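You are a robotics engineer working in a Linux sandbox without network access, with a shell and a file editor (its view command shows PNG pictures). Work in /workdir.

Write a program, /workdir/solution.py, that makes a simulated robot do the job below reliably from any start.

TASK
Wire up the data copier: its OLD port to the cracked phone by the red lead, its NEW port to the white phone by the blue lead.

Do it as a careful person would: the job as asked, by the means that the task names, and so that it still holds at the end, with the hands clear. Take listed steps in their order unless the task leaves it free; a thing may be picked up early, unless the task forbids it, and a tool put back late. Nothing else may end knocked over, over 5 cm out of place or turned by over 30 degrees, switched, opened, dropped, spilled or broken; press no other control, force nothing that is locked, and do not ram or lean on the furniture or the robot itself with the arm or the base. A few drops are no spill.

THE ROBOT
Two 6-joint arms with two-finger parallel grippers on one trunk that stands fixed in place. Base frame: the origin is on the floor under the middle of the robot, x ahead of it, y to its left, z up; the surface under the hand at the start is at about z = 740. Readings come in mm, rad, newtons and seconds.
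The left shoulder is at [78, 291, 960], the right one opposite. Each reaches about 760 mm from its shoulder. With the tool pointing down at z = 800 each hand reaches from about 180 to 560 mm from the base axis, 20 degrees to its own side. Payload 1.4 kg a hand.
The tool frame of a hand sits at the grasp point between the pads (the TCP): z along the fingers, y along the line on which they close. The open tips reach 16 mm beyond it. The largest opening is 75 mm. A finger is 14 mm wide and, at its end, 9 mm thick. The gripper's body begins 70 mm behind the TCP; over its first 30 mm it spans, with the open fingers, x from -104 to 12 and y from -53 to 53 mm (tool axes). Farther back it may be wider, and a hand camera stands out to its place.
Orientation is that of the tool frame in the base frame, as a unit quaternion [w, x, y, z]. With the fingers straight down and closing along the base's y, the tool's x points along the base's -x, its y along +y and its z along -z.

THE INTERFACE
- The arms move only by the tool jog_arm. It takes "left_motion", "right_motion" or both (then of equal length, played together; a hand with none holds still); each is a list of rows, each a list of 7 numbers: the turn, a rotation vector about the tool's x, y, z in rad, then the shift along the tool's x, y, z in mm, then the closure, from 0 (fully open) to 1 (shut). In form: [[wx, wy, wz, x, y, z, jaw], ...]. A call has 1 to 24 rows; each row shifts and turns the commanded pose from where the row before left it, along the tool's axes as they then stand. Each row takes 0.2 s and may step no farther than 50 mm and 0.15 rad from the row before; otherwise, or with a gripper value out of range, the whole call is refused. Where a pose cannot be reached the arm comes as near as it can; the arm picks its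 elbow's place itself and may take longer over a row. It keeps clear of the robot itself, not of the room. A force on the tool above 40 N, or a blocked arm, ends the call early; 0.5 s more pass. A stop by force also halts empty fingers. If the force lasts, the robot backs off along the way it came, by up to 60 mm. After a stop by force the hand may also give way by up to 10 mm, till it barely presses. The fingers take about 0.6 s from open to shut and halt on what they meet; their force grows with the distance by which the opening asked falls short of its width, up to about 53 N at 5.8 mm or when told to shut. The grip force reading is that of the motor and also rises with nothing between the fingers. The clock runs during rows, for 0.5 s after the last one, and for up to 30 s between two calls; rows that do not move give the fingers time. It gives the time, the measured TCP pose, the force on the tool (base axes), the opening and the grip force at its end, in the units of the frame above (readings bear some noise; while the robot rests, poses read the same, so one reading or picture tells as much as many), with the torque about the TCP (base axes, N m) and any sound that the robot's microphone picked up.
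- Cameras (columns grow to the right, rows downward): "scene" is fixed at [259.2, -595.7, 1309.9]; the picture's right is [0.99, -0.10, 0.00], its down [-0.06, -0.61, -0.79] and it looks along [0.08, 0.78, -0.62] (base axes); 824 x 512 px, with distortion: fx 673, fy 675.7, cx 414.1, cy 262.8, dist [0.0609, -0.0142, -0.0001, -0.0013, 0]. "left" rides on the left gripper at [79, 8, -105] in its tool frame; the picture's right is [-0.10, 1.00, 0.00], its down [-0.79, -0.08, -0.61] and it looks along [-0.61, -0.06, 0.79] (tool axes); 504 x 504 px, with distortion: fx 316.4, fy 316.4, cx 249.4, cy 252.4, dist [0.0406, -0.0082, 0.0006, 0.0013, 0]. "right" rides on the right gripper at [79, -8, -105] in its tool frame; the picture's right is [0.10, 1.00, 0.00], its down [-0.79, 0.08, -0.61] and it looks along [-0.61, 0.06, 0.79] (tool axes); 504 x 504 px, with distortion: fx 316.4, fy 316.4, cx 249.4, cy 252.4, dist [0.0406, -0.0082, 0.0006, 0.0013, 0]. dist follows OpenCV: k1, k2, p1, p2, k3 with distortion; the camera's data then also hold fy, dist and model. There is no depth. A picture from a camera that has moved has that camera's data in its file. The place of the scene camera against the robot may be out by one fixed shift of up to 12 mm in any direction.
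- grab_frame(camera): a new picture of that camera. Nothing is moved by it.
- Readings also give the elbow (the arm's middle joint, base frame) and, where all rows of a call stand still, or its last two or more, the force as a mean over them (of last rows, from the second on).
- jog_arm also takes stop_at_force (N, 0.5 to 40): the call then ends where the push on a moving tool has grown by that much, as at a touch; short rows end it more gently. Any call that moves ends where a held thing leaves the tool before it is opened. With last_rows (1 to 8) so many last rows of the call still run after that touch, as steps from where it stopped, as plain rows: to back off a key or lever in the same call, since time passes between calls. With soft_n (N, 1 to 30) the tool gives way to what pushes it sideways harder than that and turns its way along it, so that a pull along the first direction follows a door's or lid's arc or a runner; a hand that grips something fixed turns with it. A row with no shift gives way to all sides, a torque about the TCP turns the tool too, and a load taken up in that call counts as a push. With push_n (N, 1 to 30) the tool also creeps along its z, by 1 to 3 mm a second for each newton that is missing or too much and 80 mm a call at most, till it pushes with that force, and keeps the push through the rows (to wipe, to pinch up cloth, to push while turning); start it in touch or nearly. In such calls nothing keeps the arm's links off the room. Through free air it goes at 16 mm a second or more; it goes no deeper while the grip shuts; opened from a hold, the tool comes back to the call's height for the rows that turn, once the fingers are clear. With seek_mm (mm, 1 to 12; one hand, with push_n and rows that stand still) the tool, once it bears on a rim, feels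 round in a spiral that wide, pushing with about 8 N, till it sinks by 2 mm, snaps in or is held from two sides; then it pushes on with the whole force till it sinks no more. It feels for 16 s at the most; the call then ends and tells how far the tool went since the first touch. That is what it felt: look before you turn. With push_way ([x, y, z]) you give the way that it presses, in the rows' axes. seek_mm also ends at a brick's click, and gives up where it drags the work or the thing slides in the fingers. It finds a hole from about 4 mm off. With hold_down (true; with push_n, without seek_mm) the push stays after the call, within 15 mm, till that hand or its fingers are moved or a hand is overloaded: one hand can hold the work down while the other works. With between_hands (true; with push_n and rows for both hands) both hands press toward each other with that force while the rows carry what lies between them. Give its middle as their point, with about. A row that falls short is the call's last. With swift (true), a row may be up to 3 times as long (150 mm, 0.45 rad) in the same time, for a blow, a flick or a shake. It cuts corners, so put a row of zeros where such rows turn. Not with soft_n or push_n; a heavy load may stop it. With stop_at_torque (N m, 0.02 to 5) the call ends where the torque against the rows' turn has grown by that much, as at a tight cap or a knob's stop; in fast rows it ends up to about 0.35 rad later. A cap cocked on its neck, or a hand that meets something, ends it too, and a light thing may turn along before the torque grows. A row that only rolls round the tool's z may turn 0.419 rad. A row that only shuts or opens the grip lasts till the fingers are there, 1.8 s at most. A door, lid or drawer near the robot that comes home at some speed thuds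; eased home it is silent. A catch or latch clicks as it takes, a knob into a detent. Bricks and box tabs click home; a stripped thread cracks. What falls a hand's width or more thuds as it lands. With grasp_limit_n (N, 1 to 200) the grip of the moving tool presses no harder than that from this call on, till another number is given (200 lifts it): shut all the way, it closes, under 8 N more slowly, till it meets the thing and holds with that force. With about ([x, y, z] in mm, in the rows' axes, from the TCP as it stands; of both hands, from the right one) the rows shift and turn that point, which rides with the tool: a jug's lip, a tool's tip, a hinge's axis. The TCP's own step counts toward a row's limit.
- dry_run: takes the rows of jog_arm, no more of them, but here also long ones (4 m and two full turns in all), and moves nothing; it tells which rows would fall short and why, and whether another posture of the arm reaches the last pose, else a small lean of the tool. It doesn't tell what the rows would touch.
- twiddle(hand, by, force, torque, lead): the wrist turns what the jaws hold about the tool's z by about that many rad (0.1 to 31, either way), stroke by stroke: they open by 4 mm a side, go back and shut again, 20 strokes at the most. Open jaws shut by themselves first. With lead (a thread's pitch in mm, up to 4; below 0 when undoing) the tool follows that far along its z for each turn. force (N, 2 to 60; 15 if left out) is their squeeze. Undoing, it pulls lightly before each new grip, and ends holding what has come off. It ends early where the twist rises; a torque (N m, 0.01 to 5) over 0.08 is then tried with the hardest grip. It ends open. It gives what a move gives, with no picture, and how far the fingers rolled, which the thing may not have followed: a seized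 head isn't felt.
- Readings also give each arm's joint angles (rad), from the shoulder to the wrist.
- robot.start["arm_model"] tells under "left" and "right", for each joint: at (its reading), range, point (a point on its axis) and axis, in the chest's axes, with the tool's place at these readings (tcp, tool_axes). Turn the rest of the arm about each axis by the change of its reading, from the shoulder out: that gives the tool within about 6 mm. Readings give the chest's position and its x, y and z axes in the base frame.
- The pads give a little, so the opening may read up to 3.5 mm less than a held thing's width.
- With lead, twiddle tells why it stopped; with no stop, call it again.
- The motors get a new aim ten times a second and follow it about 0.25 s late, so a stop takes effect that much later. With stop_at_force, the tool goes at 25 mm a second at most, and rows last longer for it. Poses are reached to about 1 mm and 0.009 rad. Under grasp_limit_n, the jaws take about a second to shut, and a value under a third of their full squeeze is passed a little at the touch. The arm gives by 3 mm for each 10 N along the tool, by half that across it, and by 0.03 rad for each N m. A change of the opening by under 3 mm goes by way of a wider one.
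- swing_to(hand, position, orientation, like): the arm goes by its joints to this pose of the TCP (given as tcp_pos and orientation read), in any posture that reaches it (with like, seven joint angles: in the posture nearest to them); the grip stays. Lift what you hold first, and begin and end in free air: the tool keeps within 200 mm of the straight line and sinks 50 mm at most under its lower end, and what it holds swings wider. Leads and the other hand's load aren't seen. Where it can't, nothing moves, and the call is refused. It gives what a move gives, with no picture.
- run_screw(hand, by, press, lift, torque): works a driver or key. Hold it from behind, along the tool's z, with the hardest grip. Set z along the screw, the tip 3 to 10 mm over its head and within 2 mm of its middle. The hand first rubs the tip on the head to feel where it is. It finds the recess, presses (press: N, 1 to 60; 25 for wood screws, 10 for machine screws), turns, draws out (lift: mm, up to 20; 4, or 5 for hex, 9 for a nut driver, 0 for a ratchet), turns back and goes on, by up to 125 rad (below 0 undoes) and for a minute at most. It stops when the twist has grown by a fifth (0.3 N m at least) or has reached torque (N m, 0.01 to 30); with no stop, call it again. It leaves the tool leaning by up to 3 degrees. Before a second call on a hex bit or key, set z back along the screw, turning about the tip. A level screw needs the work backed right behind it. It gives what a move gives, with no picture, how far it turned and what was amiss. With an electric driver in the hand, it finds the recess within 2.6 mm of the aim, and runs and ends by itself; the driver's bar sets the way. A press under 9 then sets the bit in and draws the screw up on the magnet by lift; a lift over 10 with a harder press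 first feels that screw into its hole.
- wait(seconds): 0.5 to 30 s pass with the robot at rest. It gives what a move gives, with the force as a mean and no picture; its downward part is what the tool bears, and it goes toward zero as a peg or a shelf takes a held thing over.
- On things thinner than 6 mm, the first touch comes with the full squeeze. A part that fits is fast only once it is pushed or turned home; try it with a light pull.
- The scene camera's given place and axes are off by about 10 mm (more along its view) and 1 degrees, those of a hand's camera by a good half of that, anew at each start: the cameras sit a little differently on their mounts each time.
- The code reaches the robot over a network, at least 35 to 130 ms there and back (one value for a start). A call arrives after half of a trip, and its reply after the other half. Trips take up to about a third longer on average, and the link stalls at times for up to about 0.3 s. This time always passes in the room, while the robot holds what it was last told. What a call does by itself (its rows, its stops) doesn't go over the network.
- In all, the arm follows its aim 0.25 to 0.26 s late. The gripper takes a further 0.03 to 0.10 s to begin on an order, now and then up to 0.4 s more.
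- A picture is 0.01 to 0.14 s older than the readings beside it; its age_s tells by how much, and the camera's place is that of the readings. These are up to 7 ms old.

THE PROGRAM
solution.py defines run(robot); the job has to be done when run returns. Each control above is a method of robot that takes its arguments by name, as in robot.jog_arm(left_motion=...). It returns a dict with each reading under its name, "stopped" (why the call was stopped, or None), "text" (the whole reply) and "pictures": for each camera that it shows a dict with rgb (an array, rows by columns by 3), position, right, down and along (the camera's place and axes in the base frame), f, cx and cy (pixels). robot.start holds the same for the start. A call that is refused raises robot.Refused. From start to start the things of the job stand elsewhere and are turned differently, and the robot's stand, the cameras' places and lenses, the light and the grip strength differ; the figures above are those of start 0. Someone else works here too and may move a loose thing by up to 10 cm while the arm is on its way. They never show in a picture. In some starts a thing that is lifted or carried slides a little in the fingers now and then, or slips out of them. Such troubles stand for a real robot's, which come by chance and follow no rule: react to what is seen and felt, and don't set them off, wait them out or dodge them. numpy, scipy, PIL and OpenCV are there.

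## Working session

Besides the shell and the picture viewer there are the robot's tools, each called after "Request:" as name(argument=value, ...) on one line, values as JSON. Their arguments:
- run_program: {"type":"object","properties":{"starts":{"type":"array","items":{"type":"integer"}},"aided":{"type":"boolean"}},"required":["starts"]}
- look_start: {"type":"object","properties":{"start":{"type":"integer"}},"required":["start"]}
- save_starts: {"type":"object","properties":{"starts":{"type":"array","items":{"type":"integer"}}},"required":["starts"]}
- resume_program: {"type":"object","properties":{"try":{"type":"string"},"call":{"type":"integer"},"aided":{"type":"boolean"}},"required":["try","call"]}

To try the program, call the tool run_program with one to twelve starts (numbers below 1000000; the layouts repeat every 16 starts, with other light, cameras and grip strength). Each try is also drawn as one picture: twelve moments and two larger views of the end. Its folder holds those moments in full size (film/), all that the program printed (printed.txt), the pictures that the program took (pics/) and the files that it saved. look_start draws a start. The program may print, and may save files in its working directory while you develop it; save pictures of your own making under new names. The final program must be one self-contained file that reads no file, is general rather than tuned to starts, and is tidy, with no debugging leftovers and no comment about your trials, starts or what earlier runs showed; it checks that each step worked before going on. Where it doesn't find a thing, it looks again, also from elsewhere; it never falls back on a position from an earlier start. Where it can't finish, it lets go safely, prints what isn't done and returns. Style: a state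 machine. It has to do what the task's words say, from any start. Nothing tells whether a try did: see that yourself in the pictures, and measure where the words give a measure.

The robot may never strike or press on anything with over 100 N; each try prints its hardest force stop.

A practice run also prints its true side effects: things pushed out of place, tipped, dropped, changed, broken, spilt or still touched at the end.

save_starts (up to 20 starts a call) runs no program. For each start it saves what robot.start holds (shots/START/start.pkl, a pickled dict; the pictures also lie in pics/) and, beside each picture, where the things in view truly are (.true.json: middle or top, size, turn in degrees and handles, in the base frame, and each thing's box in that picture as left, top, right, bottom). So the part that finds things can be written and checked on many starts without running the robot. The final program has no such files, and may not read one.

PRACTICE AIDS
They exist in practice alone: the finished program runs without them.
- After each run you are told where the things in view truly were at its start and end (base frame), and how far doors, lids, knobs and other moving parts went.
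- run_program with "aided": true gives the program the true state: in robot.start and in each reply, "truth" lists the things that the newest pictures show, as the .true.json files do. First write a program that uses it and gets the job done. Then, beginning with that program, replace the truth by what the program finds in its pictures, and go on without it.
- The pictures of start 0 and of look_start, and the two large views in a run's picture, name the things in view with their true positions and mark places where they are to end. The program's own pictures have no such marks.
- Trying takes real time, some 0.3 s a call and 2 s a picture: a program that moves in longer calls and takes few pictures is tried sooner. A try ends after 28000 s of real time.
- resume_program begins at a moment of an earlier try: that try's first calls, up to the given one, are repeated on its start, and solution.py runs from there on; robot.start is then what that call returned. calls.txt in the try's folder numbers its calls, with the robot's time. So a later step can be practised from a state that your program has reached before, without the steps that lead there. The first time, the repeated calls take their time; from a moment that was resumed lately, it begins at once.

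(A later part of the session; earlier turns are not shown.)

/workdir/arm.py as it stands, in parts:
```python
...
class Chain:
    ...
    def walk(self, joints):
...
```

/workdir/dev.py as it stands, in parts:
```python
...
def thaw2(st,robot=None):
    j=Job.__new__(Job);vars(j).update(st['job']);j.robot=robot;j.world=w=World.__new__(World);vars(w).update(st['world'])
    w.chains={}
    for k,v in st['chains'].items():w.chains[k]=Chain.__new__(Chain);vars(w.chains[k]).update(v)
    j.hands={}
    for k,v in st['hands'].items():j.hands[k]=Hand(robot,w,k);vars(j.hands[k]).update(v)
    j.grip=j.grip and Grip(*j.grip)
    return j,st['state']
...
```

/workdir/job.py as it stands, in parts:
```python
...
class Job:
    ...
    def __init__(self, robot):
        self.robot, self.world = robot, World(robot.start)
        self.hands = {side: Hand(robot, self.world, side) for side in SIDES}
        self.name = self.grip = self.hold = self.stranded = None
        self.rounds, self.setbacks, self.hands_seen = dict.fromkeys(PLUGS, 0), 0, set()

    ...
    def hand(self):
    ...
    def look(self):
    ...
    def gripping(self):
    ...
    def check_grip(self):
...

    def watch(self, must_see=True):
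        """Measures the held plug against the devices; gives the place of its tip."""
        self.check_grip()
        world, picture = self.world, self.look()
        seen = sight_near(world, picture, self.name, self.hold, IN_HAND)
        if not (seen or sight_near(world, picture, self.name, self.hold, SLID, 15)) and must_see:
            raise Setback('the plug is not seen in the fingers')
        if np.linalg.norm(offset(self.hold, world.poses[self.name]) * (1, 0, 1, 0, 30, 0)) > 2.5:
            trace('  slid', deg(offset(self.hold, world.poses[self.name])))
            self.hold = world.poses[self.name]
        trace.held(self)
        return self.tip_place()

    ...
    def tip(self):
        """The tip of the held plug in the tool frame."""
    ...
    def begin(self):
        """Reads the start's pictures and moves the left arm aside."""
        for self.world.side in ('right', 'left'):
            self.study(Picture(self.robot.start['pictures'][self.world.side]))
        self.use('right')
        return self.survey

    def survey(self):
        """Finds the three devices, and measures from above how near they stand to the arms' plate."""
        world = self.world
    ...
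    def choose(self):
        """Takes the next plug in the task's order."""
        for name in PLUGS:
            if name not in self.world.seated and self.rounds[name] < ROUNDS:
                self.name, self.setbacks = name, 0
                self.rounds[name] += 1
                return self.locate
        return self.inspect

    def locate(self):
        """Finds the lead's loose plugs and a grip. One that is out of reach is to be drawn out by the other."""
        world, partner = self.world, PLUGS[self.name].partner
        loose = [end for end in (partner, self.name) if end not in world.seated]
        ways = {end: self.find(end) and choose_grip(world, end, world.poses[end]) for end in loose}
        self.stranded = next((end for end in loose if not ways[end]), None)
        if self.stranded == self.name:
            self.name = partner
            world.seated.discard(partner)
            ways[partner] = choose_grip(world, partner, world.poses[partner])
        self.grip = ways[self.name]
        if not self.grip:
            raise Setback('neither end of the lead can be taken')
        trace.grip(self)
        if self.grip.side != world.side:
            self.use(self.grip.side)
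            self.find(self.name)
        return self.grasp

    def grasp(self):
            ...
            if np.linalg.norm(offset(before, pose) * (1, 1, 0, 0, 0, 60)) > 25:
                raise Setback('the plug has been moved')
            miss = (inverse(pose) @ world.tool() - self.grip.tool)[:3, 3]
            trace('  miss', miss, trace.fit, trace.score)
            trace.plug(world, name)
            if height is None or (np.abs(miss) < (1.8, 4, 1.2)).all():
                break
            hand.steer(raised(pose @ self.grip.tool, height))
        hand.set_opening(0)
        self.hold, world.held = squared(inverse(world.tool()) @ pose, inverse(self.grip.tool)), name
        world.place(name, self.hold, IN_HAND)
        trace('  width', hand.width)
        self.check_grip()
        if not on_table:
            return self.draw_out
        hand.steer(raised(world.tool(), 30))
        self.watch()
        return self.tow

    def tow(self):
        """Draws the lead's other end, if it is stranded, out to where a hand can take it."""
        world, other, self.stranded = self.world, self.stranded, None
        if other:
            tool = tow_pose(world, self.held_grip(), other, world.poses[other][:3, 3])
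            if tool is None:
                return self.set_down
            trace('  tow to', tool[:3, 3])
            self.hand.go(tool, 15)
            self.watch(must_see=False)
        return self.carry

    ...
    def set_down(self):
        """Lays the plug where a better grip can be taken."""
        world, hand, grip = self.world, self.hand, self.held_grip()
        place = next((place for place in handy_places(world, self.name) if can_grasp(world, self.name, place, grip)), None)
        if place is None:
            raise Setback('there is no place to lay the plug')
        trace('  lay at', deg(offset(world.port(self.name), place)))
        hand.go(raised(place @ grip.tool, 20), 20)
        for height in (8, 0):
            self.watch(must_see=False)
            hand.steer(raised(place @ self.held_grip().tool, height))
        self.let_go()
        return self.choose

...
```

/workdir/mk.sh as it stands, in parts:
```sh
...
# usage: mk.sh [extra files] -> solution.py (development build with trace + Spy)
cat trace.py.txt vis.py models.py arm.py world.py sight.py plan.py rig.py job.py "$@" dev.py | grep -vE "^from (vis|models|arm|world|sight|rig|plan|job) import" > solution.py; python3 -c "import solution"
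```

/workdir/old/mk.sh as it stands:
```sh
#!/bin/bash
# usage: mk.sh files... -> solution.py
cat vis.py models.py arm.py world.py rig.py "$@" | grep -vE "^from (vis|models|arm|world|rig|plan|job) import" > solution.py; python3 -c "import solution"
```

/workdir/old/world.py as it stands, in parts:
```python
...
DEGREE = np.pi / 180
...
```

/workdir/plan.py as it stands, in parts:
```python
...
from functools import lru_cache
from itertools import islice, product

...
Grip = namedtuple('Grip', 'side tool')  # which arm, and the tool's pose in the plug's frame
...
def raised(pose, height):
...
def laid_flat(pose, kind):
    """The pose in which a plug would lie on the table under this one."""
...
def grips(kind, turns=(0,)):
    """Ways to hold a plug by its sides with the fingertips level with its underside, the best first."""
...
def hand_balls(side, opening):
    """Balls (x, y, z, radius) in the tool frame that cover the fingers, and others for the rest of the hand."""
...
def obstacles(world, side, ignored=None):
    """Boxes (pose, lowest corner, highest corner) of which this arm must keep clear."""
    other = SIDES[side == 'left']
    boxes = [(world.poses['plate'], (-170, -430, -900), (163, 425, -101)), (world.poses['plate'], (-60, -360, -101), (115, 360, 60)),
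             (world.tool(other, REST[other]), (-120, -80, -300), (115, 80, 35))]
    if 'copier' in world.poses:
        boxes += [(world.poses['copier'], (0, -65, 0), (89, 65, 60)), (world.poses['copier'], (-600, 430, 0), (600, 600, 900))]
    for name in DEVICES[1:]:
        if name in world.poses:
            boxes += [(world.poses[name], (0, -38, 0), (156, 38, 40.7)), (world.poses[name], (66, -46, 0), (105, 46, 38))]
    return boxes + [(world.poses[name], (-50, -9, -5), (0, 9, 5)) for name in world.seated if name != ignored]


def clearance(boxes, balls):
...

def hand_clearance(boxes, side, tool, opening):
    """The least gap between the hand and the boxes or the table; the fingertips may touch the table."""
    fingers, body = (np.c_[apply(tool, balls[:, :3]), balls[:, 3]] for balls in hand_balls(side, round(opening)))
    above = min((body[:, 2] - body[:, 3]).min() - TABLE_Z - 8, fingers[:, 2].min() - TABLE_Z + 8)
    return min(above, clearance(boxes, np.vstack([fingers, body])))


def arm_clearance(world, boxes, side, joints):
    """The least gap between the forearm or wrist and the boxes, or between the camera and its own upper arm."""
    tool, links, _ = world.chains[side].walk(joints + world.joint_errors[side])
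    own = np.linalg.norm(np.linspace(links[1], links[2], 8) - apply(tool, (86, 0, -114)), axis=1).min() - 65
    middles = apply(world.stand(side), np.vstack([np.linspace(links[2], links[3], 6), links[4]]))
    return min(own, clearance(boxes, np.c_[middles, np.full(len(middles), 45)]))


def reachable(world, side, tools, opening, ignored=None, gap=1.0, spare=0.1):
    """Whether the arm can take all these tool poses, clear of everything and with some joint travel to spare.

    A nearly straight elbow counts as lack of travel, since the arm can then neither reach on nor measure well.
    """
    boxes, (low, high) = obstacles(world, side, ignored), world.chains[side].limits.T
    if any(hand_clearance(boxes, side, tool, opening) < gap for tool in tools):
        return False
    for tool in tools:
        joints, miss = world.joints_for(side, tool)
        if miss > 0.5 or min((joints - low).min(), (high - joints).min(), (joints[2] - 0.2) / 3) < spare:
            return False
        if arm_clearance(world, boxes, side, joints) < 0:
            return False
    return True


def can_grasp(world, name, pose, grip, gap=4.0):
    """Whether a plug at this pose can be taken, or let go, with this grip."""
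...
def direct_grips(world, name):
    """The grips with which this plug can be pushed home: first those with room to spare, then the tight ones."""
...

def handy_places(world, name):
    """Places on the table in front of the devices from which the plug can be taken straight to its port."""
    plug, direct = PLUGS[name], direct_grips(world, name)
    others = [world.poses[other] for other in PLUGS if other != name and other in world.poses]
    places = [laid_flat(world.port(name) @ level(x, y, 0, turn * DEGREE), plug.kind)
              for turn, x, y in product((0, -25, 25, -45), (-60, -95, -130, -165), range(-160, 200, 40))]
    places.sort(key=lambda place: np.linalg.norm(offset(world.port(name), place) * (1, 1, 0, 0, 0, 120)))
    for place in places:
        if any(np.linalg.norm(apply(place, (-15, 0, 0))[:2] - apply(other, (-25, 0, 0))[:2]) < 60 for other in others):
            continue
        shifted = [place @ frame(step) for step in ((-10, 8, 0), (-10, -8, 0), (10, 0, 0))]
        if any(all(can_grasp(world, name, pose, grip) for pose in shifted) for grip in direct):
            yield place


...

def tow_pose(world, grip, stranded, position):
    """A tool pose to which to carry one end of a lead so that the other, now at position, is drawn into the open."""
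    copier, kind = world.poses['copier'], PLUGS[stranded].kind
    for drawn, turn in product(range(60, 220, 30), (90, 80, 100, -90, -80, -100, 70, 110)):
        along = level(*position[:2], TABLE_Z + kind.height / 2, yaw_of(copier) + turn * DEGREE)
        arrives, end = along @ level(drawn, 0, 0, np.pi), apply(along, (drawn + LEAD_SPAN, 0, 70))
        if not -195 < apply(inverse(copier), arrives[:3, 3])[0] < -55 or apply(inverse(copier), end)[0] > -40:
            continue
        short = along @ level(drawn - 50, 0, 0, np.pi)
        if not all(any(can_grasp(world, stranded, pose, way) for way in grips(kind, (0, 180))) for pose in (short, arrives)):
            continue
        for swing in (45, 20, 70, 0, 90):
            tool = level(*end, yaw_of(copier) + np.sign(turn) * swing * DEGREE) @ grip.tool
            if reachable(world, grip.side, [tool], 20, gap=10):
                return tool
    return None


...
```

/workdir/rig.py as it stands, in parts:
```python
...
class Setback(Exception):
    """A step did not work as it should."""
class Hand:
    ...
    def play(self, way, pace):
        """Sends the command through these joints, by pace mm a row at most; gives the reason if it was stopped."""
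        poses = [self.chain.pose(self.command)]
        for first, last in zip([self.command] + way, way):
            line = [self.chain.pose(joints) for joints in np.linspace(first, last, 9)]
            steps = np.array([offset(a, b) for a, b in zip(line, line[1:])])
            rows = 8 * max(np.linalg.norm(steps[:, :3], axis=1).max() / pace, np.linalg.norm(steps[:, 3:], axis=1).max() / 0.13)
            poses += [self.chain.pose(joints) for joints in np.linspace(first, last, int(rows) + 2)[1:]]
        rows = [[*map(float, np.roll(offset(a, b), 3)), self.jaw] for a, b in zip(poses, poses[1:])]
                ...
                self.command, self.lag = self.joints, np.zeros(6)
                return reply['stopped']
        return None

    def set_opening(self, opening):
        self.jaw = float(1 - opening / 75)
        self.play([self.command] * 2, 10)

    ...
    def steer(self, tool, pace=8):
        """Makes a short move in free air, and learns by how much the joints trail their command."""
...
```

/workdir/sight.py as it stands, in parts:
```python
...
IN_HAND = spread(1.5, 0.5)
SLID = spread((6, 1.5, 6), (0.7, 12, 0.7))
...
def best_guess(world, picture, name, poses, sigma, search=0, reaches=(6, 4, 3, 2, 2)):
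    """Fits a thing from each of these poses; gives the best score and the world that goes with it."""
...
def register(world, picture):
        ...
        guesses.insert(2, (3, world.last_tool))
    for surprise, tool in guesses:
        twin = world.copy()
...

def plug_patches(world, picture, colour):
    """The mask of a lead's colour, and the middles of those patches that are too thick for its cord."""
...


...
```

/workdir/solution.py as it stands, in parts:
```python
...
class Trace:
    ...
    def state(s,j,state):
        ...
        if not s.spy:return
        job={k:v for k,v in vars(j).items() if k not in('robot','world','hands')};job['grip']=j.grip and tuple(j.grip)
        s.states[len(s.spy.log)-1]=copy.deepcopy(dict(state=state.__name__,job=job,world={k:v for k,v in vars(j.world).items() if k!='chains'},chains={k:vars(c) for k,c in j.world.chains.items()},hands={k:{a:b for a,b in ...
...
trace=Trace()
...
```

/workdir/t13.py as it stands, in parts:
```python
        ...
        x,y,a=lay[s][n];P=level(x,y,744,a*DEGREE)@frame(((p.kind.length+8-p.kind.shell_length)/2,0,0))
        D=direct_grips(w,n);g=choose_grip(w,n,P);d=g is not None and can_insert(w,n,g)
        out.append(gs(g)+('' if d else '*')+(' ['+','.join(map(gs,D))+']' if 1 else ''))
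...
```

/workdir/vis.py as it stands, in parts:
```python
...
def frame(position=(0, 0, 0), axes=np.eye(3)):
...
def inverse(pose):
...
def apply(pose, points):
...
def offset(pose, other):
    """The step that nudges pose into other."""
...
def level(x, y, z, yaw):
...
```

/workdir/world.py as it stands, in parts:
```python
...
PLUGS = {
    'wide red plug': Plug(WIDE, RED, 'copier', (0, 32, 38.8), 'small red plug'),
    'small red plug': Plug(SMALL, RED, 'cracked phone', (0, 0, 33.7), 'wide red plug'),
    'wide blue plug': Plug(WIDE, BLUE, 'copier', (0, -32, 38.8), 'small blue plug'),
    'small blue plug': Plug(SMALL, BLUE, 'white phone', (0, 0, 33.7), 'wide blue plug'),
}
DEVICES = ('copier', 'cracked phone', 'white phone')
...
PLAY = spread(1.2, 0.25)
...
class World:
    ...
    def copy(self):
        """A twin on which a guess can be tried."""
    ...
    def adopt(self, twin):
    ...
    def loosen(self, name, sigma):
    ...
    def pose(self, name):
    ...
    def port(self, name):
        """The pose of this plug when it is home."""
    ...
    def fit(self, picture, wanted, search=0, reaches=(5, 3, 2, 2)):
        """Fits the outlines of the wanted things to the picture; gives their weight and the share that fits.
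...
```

View /workdir/tmp/a.png

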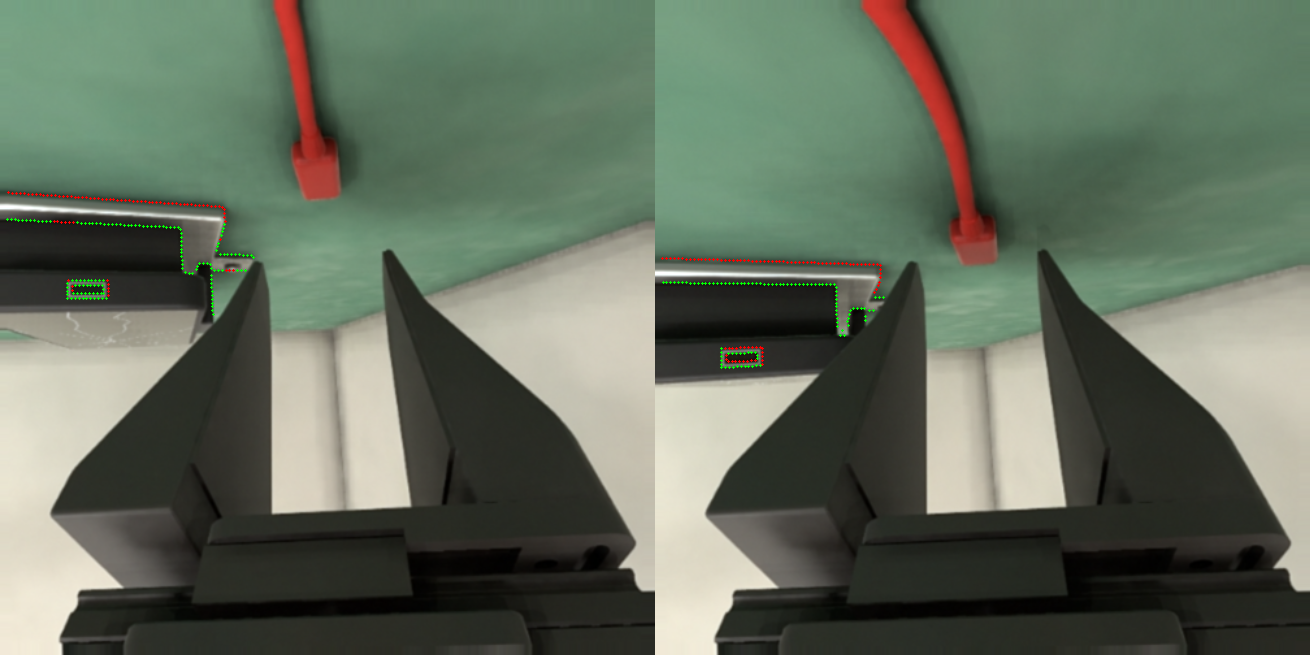

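```bash
cd /workdir; python3 - <<'E'
s=open('sight.py').read()
a=s.index("    for surprise, tool in guesses:");b=s.index("def plug_patches")
s=s[:a]+'''    best = 0.5, None
    for surprise, tool in guesses:
        twin = world.copy()
        twin.poses[play] = world.poses[play] @ inverse(world.tool()) @ tool
        twin.loosen(play, surprise * PLAY)
        doubt = np.sqrt(np.percentile(np.sum(slopes @ twin.doubt * slopes, axis=1), 80))
        search = np.clip(2.5 * doubt, 6, 90)
        weight, share = twin.fit(picture, DEVICES, search, (12, 8, 5, 3, 2, 2) if search > 20 else (5, 3, 2, 2))
        trace.fit = round(search), round(weight), round(share, 2)
        if surprise: trace('  surprise', surprise, trace.fit, best[0])
        best = max(best, (share - 0.2 * bool(surprise), twin), key=lambda tried: tried[0])
        if best[0] > 0.65:
            break
    if best[1]:
        world.adopt(best[1])
        world.last_tool = world.tool()
    if not best[1]: trace('not registered', trace.fit)
    return bool(best[1])


'''+s[b:]
s+='''

def sight_held(world, picture, hold):
    """Fits the held plug where it sat in the fingers, or nearby if it has plainly slid; tells whether it is seen."""
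    score, twin = best_guess(world, picture, world.held, [hold], IN_HAND, 0, (4, 3, 2, 2))
    if score < 0.8:
        other, slid = best_guess(world, picture, world.held, [hold], SLID, 15, (4, 3, 2, 2))
        if other > max(0.75, score + 0.15):
            score, twin = other, slid
    trace.score = round(score, 2)
    if score > 0.62:
        world.adopt(twin)
    return score > 0.62
'''
open('sight.py','w').write(s)

s=open('plan.py').read()
s=s.replace('''def hand_clearance(boxes, side, tool, opening):
    """The least gap between the hand and the boxes or the table; the fingertips may touch the table."""
    fingers, body = (np.c_[apply(tool, balls[:, :3]), balls[:, 3]] for balls in hand_balls(side, round(opening)))
''','''def placed(tool, balls):
    return np.c_[apply(tool, balls[:, :3]), balls[:, 3]]


def hand_clearance(boxes, side, tool, opening):
    """The least gap between the hand and the boxes or the table; the fingertips may touch the table."""
    fingers, body = (placed(tool, balls) for balls in hand_balls(side, round(opening)))
''')
s=s.replace('''    """The least gap between the forearm or wrist and the boxes, or between the camera and its own upper arm."""
    tool, links, _ = world.chains[side].walk(joints + world.joint_errors[side])
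''','''    """The least gap between forearm or wrist and the boxes, and between the hand and the robot itself.

    The robot guards its own body by the joints' readings, so the hand must be clear of the plate by these too.
    """
    guard = clearance(boxes[:2], placed(world.chains[side].pose(joints), hand_balls(side, 75)[1])) - 3
    tool, links, _ = world.chains[side].walk(joints + world.joint_errors[side])
''').replace("return min(own, clearance(","return min(guard, own, clearance(")
s=s.replace("of which this arm must keep clear.","of which this arm must keep clear; the first two are the robot's.")
s=s.replace("arm_clearance(world, boxes, side, joints) < 0:","arm_clearance(world, boxes, side, joints) < min(gap, 6):")
a=s.index("def handy_places");b=s.index("def tow_pose")
s=s[:a]+'''def table_places(world, name):
    """Free places on the table in front of the devices, those in line with this plug's port first."""
    others = [apply(world.poses[other], (-25, 0, 0))[:2] for other in PLUGS if other != name and other in world.poses]
    places = [laid_flat(world.port(name) @ level(x, y, 0, turn * DEGREE), PLUGS[name].kind)
              for turn, x, y in product((0, -25, 25, -45), (-60, -95, -130, -165), range(-160, 200, 40))]
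    places.sort(key=lambda place: np.linalg.norm(offset(world.port(name), place) * (1, 1, 0, 0, 0, 120)))
    return [place for place in places if all(np.linalg.norm(apply(place, (-15, 0, 0))[:2] - other) > 60 for other in others)]


def handy_places(world, name):
    """The places on the table from which the plug can be taken straight to its port."""
    direct = direct_grips(world, name)
    for place in table_places(world, name):
        shifted = [place @ frame(step) for step in ((-10, 8, 0), (-10, -8, 0), (10, 0, 0))]
        if any(all(can_grasp(world, name, pose, grip) for pose in shifted) for grip in direct):
            yield place


def choose_grip(world, name, pose, faults):
    """A grip for the plug at this pose: one that serves for its port, or else one that can move it.

    Grips come last that are among the faults, the list of those with which something has gone wrong.
    """
    def blame(grip):
        return sum(grip.side == fault.side and np.allclose(grip.tool, fault.tool) for fault in faults)
    for grip in sorted(direct_grips(world, name), key=blame):
        if can_grasp(world, name, pose, grip):
            return grip
    places = None
    for grip in sorted(grips(PLUGS[name].kind, (0, 180, -25, 25, 155, 205, -45, 45)), key=blame):
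        if can_grasp(world, name, pose, grip):
            places = list(islice(handy_places(world, name), 16)) if places is None else places
            if any(can_grasp(world, name, place, grip, 6) for place in places):
                return grip
    return None


'''+s[b:]
s=s.replace("from itertools import islice, product","from itertools import chain, islice, product")
open('plan.py','w').write(s)

s=open('rig.py').read()
s=s.replace('''                return reply['stopped']
        return None
''','''                return reply['stopped']
            if 'out of reach' in reply['text']:
                self.command = self.joints + self.lag
                return 'out of reach' if first + 24 < len(rows) else None
        return None
''')
open('rig.py','w').write(s)

s=open('job.py').read()
s=s.replace("self.rounds, self.setbacks, self.hands_seen = dict.fromkeys(PLUGS, 0), 0, set()","self.rounds, self.setbacks, self.faults, self.hands_seen = dict.fromkeys(PLUGS, 0), 0, [], set()")
a=s.index("    def watch(");b=s.index("        if np.linalg.norm(offset(self.hold")
s=s[:a]+'''    def watch(self, must_see=False):
        """Measures the held plug against the devices; gives the place of its tip."""
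        self.check_grip()
        world = self.world
        if not sight_held(world, self.look(), self.hold) and must_see:
            raise Setback('the plug is not seen in the fingers')
'''+s[b:]
s=s.replace("watch(must_see=False)","watch()")
s=s.replace("""        hand.steer(raised(world.tool(), 30))
        self.watch()
""","""        hand.steer(raised(world.tool(), 30))
        self.watch(must_see=True)
""")
s=s.replace("choose_grip(world, end, world.poses[end])","choose_grip(world, end, world.poses[end], self.faults)").replace("choose_grip(world, partner, world.poses[partner])","choose_grip(world, partner, world.poses[partner], self.faults)")
s=s.replace("""        hand.set_opening(0)
""","""        if (np.abs(miss) > (5, 7, 3.5)).any():
            raise Setback('the hand does not get to the plug')
        hand.set_opening(0)
""")
s=s.replace("""        place = next((place for place in handy_places(world, self.name) if can_grasp(world, self.name, place, grip)), None)
""","""        places = chain(handy_places(world, self.name), table_places(world, self.name))
        place = next((place for place in places if can_grasp(world, self.name, place, grip, 2)), None)
""")
s=s.replace("""            return self.survey
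        if self.gripping() and""","""            return self.survey
        if self.grip and self.setbacks == 1:
            self.faults.append(self.grip)
        if self.gripping() and""")
s=s.replace("self.name, self.setbacks = name, 0","self.name, self.grip, self.setbacks = name, None, 0")
open('job.py','w').write(s)
s=open('trace.py.txt').read()
s=s.replace("job['grip']=j.grip and tuple(j.grip)","job['grip']=j.grip and tuple(j.grip);job['faults']=[tuple(g) for g in j.faults]")
open('trace.py.txt','w').write(s)
s=open('dev.py').read()
s=s.replace("j.grip=j.grip and Grip(*j.grip)","j.grip=j.grip and Grip(*j.grip);j.faults=[Grip(*g) for g in getattr(j,'faults',[])]")
open('dev.py','w').write(s)
E
sed -i 's/choose_grip(w,n,P)/choose_grip(w,n,P,[])/' t13.py; ./mk.sh; grep -n "chain" rig.py | head -3; grep -n "\bchain\b" world.py | head
```

```text
14:        self.robot, self.world, self.side, self.chain = robot, world, side, world.chains[side]
28:        poses = [self.chain.pose(self.command)]
30:            line = [self.chain.pose(joints) for joints in np.linspace(first, last, 9)]
56:        for side, chain in self.chains.items():
57:            self.joints[side], self.joint_errors[side] = chain.zero, np.zeros(6)
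59:            self.place((side, 'base'), frame(chain.points[0]), spread(8, 1.5))
117:        chain, target = self.chains[side], inverse(self.stand(side)) @ tool @ inverse(self.poses[side, 'play'])
118:        joints, miss = chain.solve(target, chain.facing(target[:3, 3]))
```

```bash
cd /workdir && wc -l *.py && cat mk.sh && ls
```

```text
    42 arm.py
    51 ba.py
    89 ba2.py
    19 cal0.py
    11 calls.py
    13 crops.py
    30 dev.py
    87 e1.py
    14 e1r.py
    22 e2r.py
    28 e3r.py
    36 explib.py
    13 geo.py
   382 job.py
    65 models.py
    14 mont.py
    34 off.py
    13 pic.py
   245 plan.py
    14 plot.py
    80 rig.py
    52 shapes.py
    17 show.py
   210 sight.py
  1478 solution.py
    16 t1.py
    15 t10.py
    13 t11.py
    20 t12.py
    18 t13.py
    19 t14.py
    10 t15.py
    12 t16.py
    14 t17.py
    21 t18.py
    14 t19.py
    25 t2.py
    15 t20.py
     9 t21.py
     9 t22.py
    19 t23.py
    13 t24.py
    15 t25.py
    15 t26.py
    27 t27.py
    20 t28.py
    12 t29.py
     8 t3.py
    10 t30.py
     6 t31.py
    23 t4.py
    21 t5.py
    11 t6.py
    31 t7.py
    13 t8.py
    14 t9.py
    17 torq.py
   213 vis.py
   194 world.py
    22 x1.py
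    14 x2.py
  4007 total
#!/bin/bash
# usage: mk.sh [extra files] -> solution.py (development build with trace + Spy)
cat trace.py.txt vis.py models.py arm.py world.py sight.py plan.py rig.py job.py "$@" dev.py | grep -vE "^from (vis|models|arm|world|sight|rig|plan|job) import" > solution.py; python3 -c "import solution"
arm.py
ba.py
ba2.py
cal0.py
calls.py
crops.py
dev.py
e1.py
e1r.py
e2r.py
e3r.py
ev.sh
exp.sh
explib.py
geo.py
job.py
mk.sh
models.py
mont.py
off.py
old
pic.py
pics
plan.py
plot.py
rig.py
runs
shapes.py
shots
show.py
sight.py
solution.py
start0
t1.py
t10.py
t11.py
t12.py
t13.py
t14.py
t15.py
t16.py
t17.py
t18.py
t19.py
t2.py
t20.py
t21.py
t22.py
t23.py
t24.py
t25.py
t26.py
t27.py
t28.py
t29.py
t3.py
t30.py
t31.py
t4.py
t5.py
t6.py
t7.py
t8.py
t9.py
tmp
torq.py
trace.py.txt
vis.py
world.py
x1.py
x2.py
```

```bash
cd /workdir && cat job.py
```

```text
from rig import *

ROUNDS = 7       # times that a plug may be taken up
TOUCH = 3.0      # N with which a tip feels for its port
TUG = 3.0        # N of the light pull that tries a plug
ROLL, PITCH, YAW = 2 * DEGREE * np.eye(3)
PUSHES = ((12, PITCH), (14, YAW), (14, ROLL), (16, PITCH), (18, YAW), (18, ROLL), (20, PITCH), (23, YAW), (23, PITCH))


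class Job:
    """A state machine: each state is a method that gives the next state."""

    def __init__(self, robot):
        self.robot, self.world = robot, World(robot.start)
        self.hands = {side: Hand(robot, self.world, side) for side in SIDES}
        self.name = self.grip = self.hold = self.stranded = None
        self.rounds, self.setbacks, self.faults, self.hands_seen = dict.fromkeys(PLUGS, 0), 0, [], set()

    def run(self, state):
        while state:
            try:
                trace.state(self, state)
                state = state()
            except (Setback, self.robot.Refused) as setback:
                print(f'{self.name or "survey"}: {setback}')
                trace('SETBACK', setback)
                self.setbacks += 1
                state = self.recover if self.setbacks < 10 else self.report

    # Looking

    @property
    def hand(self):
        return self.hands[self.world.side]

    def use(self, side):
        """Puts this arm to work, with the other one out of its way."""
        if side != self.world.side:
            self.hand.travel(REST[self.world.side])
            self.world.side = side

    def study(self, picture):
        """Learns from a picture of the hand at work where its camera and the devices are."""
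        world = self.world
        if world.side not in self.hands_seen and not world.held and sight_hand(world, picture):
            self.hands_seen.add(world.side)
        register(world, picture)
        if not self.surveyed():
            sight_devices(world, picture)
        return picture

    def surveyed(self):
        return all(name in self.world.poses for name in DEVICES)

    def look(self):
        side = self.world.side
        return self.study(Picture(self.robot.grab_frame(camera=side)['pictures'][side]))

    def views(self, points, distance=250, each=1):
        """Takes pictures of these points on the table, one after the other."""
        for point in points:
            sides = sorted(SIDES, key=lambda side: side != self.world.side)
            for side, tool in islice(view_poses(self.world, np.r_[point[:2], TABLE_Z], distance, sides), each):
                self.use(side)
                self.hand.jaw = 0.0
                self.hand.go(tool)
                yield self.look()

    def find(self, name):
        """Looks for a plug: where it was last seen, in its port, then all along the devices."""
        world, port = self.world, self.world.port(name)
        last = world.poses.setdefault(name, laid_flat(port @ frame((-100, 0, 0)), PLUGS[name].kind))
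        places = [(x, y, 0) for x in (-110, -20, -200) for y in (0, 120, -120, 240, -240)]
        for picture in self.views([last[:3, 3], *apply(port, places)]):
            if name in sight_lying(world, picture, PLUGS[name].colour) or self.sight_in_port(picture, name):
                return True
        return False

    def sight_in_port(self, picture, name):
        return sight_near(self.world, picture, name, self.world.port(name) @ frame((-2, 0, 0)), IN_PORT)

    def seen_home(self, picture, name):
        """Whether the picture shows this plug all the way in its port."""
        world = self.world
        home = self.sight_in_port(picture, name) and offset(world.port(name), world.poses[name])[0] > -2.5
        trace('  home', name, home, trace.score, deg(offset(world.port(name), world.poses[name])))
        return home

    # Holding

    def gripping(self):
        return bool(self.world.held) and self.hand.width > PLUGS[self.name].kind.width / 2

    def check_grip(self):
        if not self.gripping():
            raise Setback('the plug is not between the fingers')

    def watch(self, must_see=False):
        """Measures the held plug against the devices; gives the place of its tip."""
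        self.check_grip()
        world = self.world
        if not sight_held(world, self.look(), self.hold) and must_see:
            raise Setback('the plug is not seen in the fingers')
        if np.linalg.norm(offset(self.hold, world.poses[self.name]) * (1, 0, 1, 0, 30, 0)) > 2.5:
            trace('  slid', deg(offset(self.hold, world.poses[self.name])))
            self.hold = world.poses[self.name]
        trace.held(self)
        return self.tip_place()

    def held_grip(self):
        return Grip(self.world.side, inverse(self.world.poses[self.name]))

    def tip(self):
        """The tip of the held plug in the tool frame."""
        return apply(self.world.poses[self.name], (PLUGS[self.name].kind.shell_length, 0, 0))

    def tip_place(self):
        """Where the tip is against the port's mouth: how deep, how far left and how high."""
        return apply(inverse(self.world.port(self.name)) @ self.world.tool(), self.tip())

    def at_port(self):
        place = self.tip_place()
        return place[0] > -3 and np.abs(place).max() < 15

    def aim(self, place, lean=(0, 0, 0)):
        return port_pose(self.world, self.name, self.held_grip(), place, lean)

    def pressing(self, place, newtons, lean=(0, 0, 0)):
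        """The command under which the tip, at this place, pushes along the port."""
        return self.hand.command_for(self.aim(place, lean), newtons * self.world.port(self.name)[:3, 0], self.tip())

    def rock(self, place, newtons, lean):
        """Pushes while rocking the plug to and fro about its tip, then eases off."""
        way = [self.pressing(place, newtons, way * lean) for way in (0, 1, 1, -1, -1, 1, 1, -1, -1, 0)]
        self.hand.play(way + [self.pressing(place, TOUCH)], 45)
        trace('  rock', newtons, lean.argmax(), np.array(place))

    def snapped(self):
        return self.hand.heard.rfind('snap') > self.hand.heard.rfind('pop')

    def let_go(self):
        """Opens the fingers and lifts them off the plug."""
        world, hand = self.world, self.hand
        if world.held:
            pose, world.held = world.pose(self.name), None
            world.place(self.name, pose, LYING)
        hand.set_opening(max(hand.width, PLUGS[self.name].kind.width + 14))
        hand.steer(raised(world.tool(), 35), 12)

    # States

    def begin(self):
        """Reads the start's pictures and moves the left arm aside."""
        for self.world.side in ('right', 'left'):
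            self.study(Picture(self.robot.start['pictures'][self.world.side]))
        self.use('right')
        return self.survey

    def survey(self):
        """Finds the three devices, and measures from above how near they stand to the arms' plate."""
        world = self.world
        self.use('right')
        self.hand.go(OVERVIEW)
        picture = self.look()
        sight_plate(world, picture)
        if self.surveyed():
            for colour in (RED, BLUE):
                sight_lying(world, picture, colour)
            return self.choose
        scene = Picture(self.robot.start['pictures']['scene'])
        hints = [pose[:3, 3] for pose in copier_guesses(scene, scene.told)]
        for _ in self.views(hints + list(product((420, 560), (0, -200, 200))), 340, each=2):
            if self.surveyed():
                return self.survey
        print('The copier and the two phones were not all found.')
        return self.withdraw

    def choose(self):
        """Takes the next plug in the task's order."""
        for name in PLUGS:
            if name not in self.world.seated and self.rounds[name] < ROUNDS:
                self.name, self.grip, self.setbacks = name, None, 0
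                self.rounds[name] += 1
                return self.locate
        return self.inspect

    def locate(self):
        """Finds the lead's loose plugs and a grip. One that is out of reach is to be drawn out by the other."""
        world, partner = self.world, PLUGS[self.name].partner
        loose = [end for end in (partner, self.name) if end not in world.seated]
        ways = {end: self.find(end) and choose_grip(world, end, world.poses[end], self.faults) for end in loose}
        self.stranded = next((end for end in loose if not ways[end]), None)
        if self.stranded == self.name:
            self.name = partner
            world.seated.discard(partner)
            ways[partner] = choose_grip(world, partner, world.poses[partner], self.faults)
        self.grip = ways[self.name]
        if not self.grip:
            raise Setback('neither end of the lead can be taken')
        trace.grip(self)
        if self.grip.side != world.side:
            self.use(self.grip.side)
            self.find(self.name)
        return self.grasp

    def grasp(self):
        """Comes down on the plug, looking again at each step, and takes it."""
        world, name, kind = self.world, self.name, PLUGS[self.name].kind
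        self.use(self.grip.side)
        hand, on_table = self.hand, world.poses[name][2, 3] < TABLE_Z + 20
        pose, low = laid_flat(world.poses[name], kind) if on_table else world.poses[name], -1.5 * on_table
        hand.jaw = 1 - OPEN / 75
        hand.go(raised(pose @ self.grip.tool, 55))
        for height in (30, 12, low, low, 5, low, 5, low, None):
            picture, before = self.look(), pose
            seen = sight_near(world, picture, name, pose, LYING if on_table else IN_PORT, 12)
            if not seen and name not in sight_lying(world, picture, PLUGS[name].colour):
                raise Setback('the plug is no longer where it was')
            pose = laid_flat(world.poses[name], kind) if on_table else world.poses[name]
            if np.linalg.norm(offset(before, pose) * (1, 1, 0, 0, 0, 60)) > 25:
                raise Setback('the plug has been moved')
            miss = (inverse(pose) @ world.tool() - self.grip.tool)[:3, 3]
            trace('  miss', miss, trace.fit, trace.score)
            trace.plug(world, name)
            if height is None or (np.abs(miss) < (1.8, 4, 1.2)).all():
                break
            hand.steer(raised(pose @ self.grip.tool, height))
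        if (np.abs(miss) > (5, 7, 3.5)).any():
            raise Setback('the hand does not get to the plug')
        hand.set_opening(0)
        self.hold, world.held = squared(inverse(world.tool()) @ pose, inverse(self.grip.tool)), name
        world.place(name, self.hold, IN_HAND)
        trace('  width', hand.width)
        self.check_grip()
        if not on_table:
            return self.draw_out
        hand.steer(raised(world.tool(), 30))
        self.watch(must_see=True)
        return self.tow

    def tow(self):
        """Draws the lead's other end, if it is stranded, out to where a hand can take it."""
        world, other, self.stranded = self.world, self.stranded, None
        if other:
            tool = tow_pose(world, self.held_grip(), other, world.poses[other][:3, 3])
            if tool is None:
                return self.set_down
            trace('  tow to', tool[:3, 3])
            self.hand.go(tool, 15)
            self.watch()
        return self.carry

    def carry(self):
        """Brings the tip before the port in steps that shrink, so that the joints' friction is learned."""
        self.hand.heard = ''
        for place in APPROACH:
            if not can_insert(self.world, self.name, self.held_grip(), gap=-2.0, spare=0.04):
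                return self.set_down
            if place == APPROACH[0]:
                self.hand.go(self.aim(place), 20)
            else:
                self.hand.steer(self.aim(place))
            self.watch()
        return self.enter

    def enter(self):
        """Slides the tip over the face, pressing lightly, till it sinks into the port."""
        aim = np.zeros(3)
        for turn in range(16):
            self.hand.play([self.pressing(aim, TOUCH)], 8)
            place = self.watch()
            if np.abs(place[1:]).max() < 1.4:
                self.rock(aim, 7 if place[0] < 2.5 else 10, (PITCH, YAW)[turn % 2])
                place = self.watch()
                if place[0] > 3.5:
                    return self.seat
            if np.abs(place[1:]).max() > 6:
                break
            aim[1:] -= np.clip(2 * place[1:], -3, 3)
        raise Setback('the tip did not find the port')

    def seat(self):
        """Rocks the plug home, pushing harder each time, and once more after it has snapped in."""
        place = self.tip_place()
        for newtons, lean in PUSHES:
            last = self.snapped()
            self.rock((place[0] + 1, 0, 0), newtons, lean)
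            place = self.watch()
            if place[0] < 3 or np.abs(place[1:]).max() > 2.5:
                raise Setback('the tip has left the port')
            if last and self.snapped():
                return self.release
        if not self.snapped() and place[0] < PLUGS[self.name].kind.shell_length - 0.8:
            raise Setback('the plug did not snap in')
        return self.release

    def release(self):
        """Tries the plug with a light pull, lets go of it and sees that it stays."""
        world, depth = self.world, self.tip_place()[0]
        self.hand.heard = ''
        self.hand.play([self.pressing((depth, 0, 0), newtons) for newtons in (-TUG, -TUG, 0)], 15)
        if 'pop' in self.hand.heard or self.watch()[0] < depth - 2:
            raise Setback('the plug came out again')
        self.let_go()
        if self.seen_home(self.look(), self.name) or any(self.seen_home(picture, self.name) for picture in self.views([world.port(self.name)[:3, 3]], 200, 2)):
            world.poses[self.name] = world.port(self.name)
            world.seated.add(self.name)
        return self.choose

    def draw_out(self):
        """Draws the held plug back from its port."""
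        for newtons in (0, 6, 10, 14, 18):
            self.hand.play([self.pressing((-8, 0, 0), -newtons)], 10)
            if self.watch()[0] < -3:
                self.hand.steer(self.aim(APPROACH[0]))
                return self.tow if self.setbacks < 2 else self.set_down
        raise Setback('the plug does not come out')

    def set_down(self):
        """Lays the plug where a better grip can be taken."""
        world, hand, grip = self.world, self.hand, self.held_grip()
        places = chain(handy_places(world, self.name), table_places(world, self.name))
        place = next((place for place in places if can_grasp(world, self.name, place, grip, 2)), None)
        if place is None:
            raise Setback('there is no place to lay the plug')
        trace('  lay at', deg(offset(world.port(self.name), place)))
        hand.go(raised(place @ grip.tool, 20), 20)
        for height in (8, 0):
            self.watch()
            hand.steer(raised(place @ self.held_grip().tool, height))
        self.let_go()
        return self.choose

    def recover(self):
        """After a setback: tries the port once more, then lays the plug down; an empty hand rises and starts anew."""
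        if not self.surveyed():
            return self.survey
        if self.grip and self.setbacks == 1:
            self.faults.append(self.grip)
        if self.gripping() and self.setbacks < 5:
            if self.at_port():
                return self.draw_out
            return self.tow if self.setbacks < 2 else self.set_down
        if self.name:
            self.let_go()
        return self.choose

    def inspect(self):
        """Looks once more at each plug that was pushed home, and takes up again any that is not."""
        world, sure = self.world, set()
        for name in PLUGS:
            for picture in self.views([world.port(name)[:3, 3]] if name in world.seated - sure else [], 200, 3):
                if self.seen_home(picture, name):
                    sure.add(name)
                    break
        undone, world.seated = world.seated - sure, sure
        return self.choose if undone else self.withdraw

    def withdraw(self):
        """Takes the hands clear."""
        self.hand.travel(REST[self.world.side])
        return self.report

    def report(self):
        for name, plug in PLUGS.items():
            if name not in self.world.seated:
                print(f'Not done: the {name} is not in the {plug.device}.')
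        if len(self.world.seated) == len(PLUGS):
            print('All four plugs are home.')


def squared(hold, meant):
    """A plug's pose in the tool frame once the fingers have centred it and turned it parallel to them."""
    across = np.array([0, np.sign(meant[1, 1]), 0])
    along = np.cross(across, hold[:3, 2])
    along /= np.linalg.norm(along)
    return frame(hold[:3, 3] * (1, 0, 1), np.c_[along, across, np.cross(along, across)])


def run(robot):
    job = Job(robot)
    job.run(job.begin)
```

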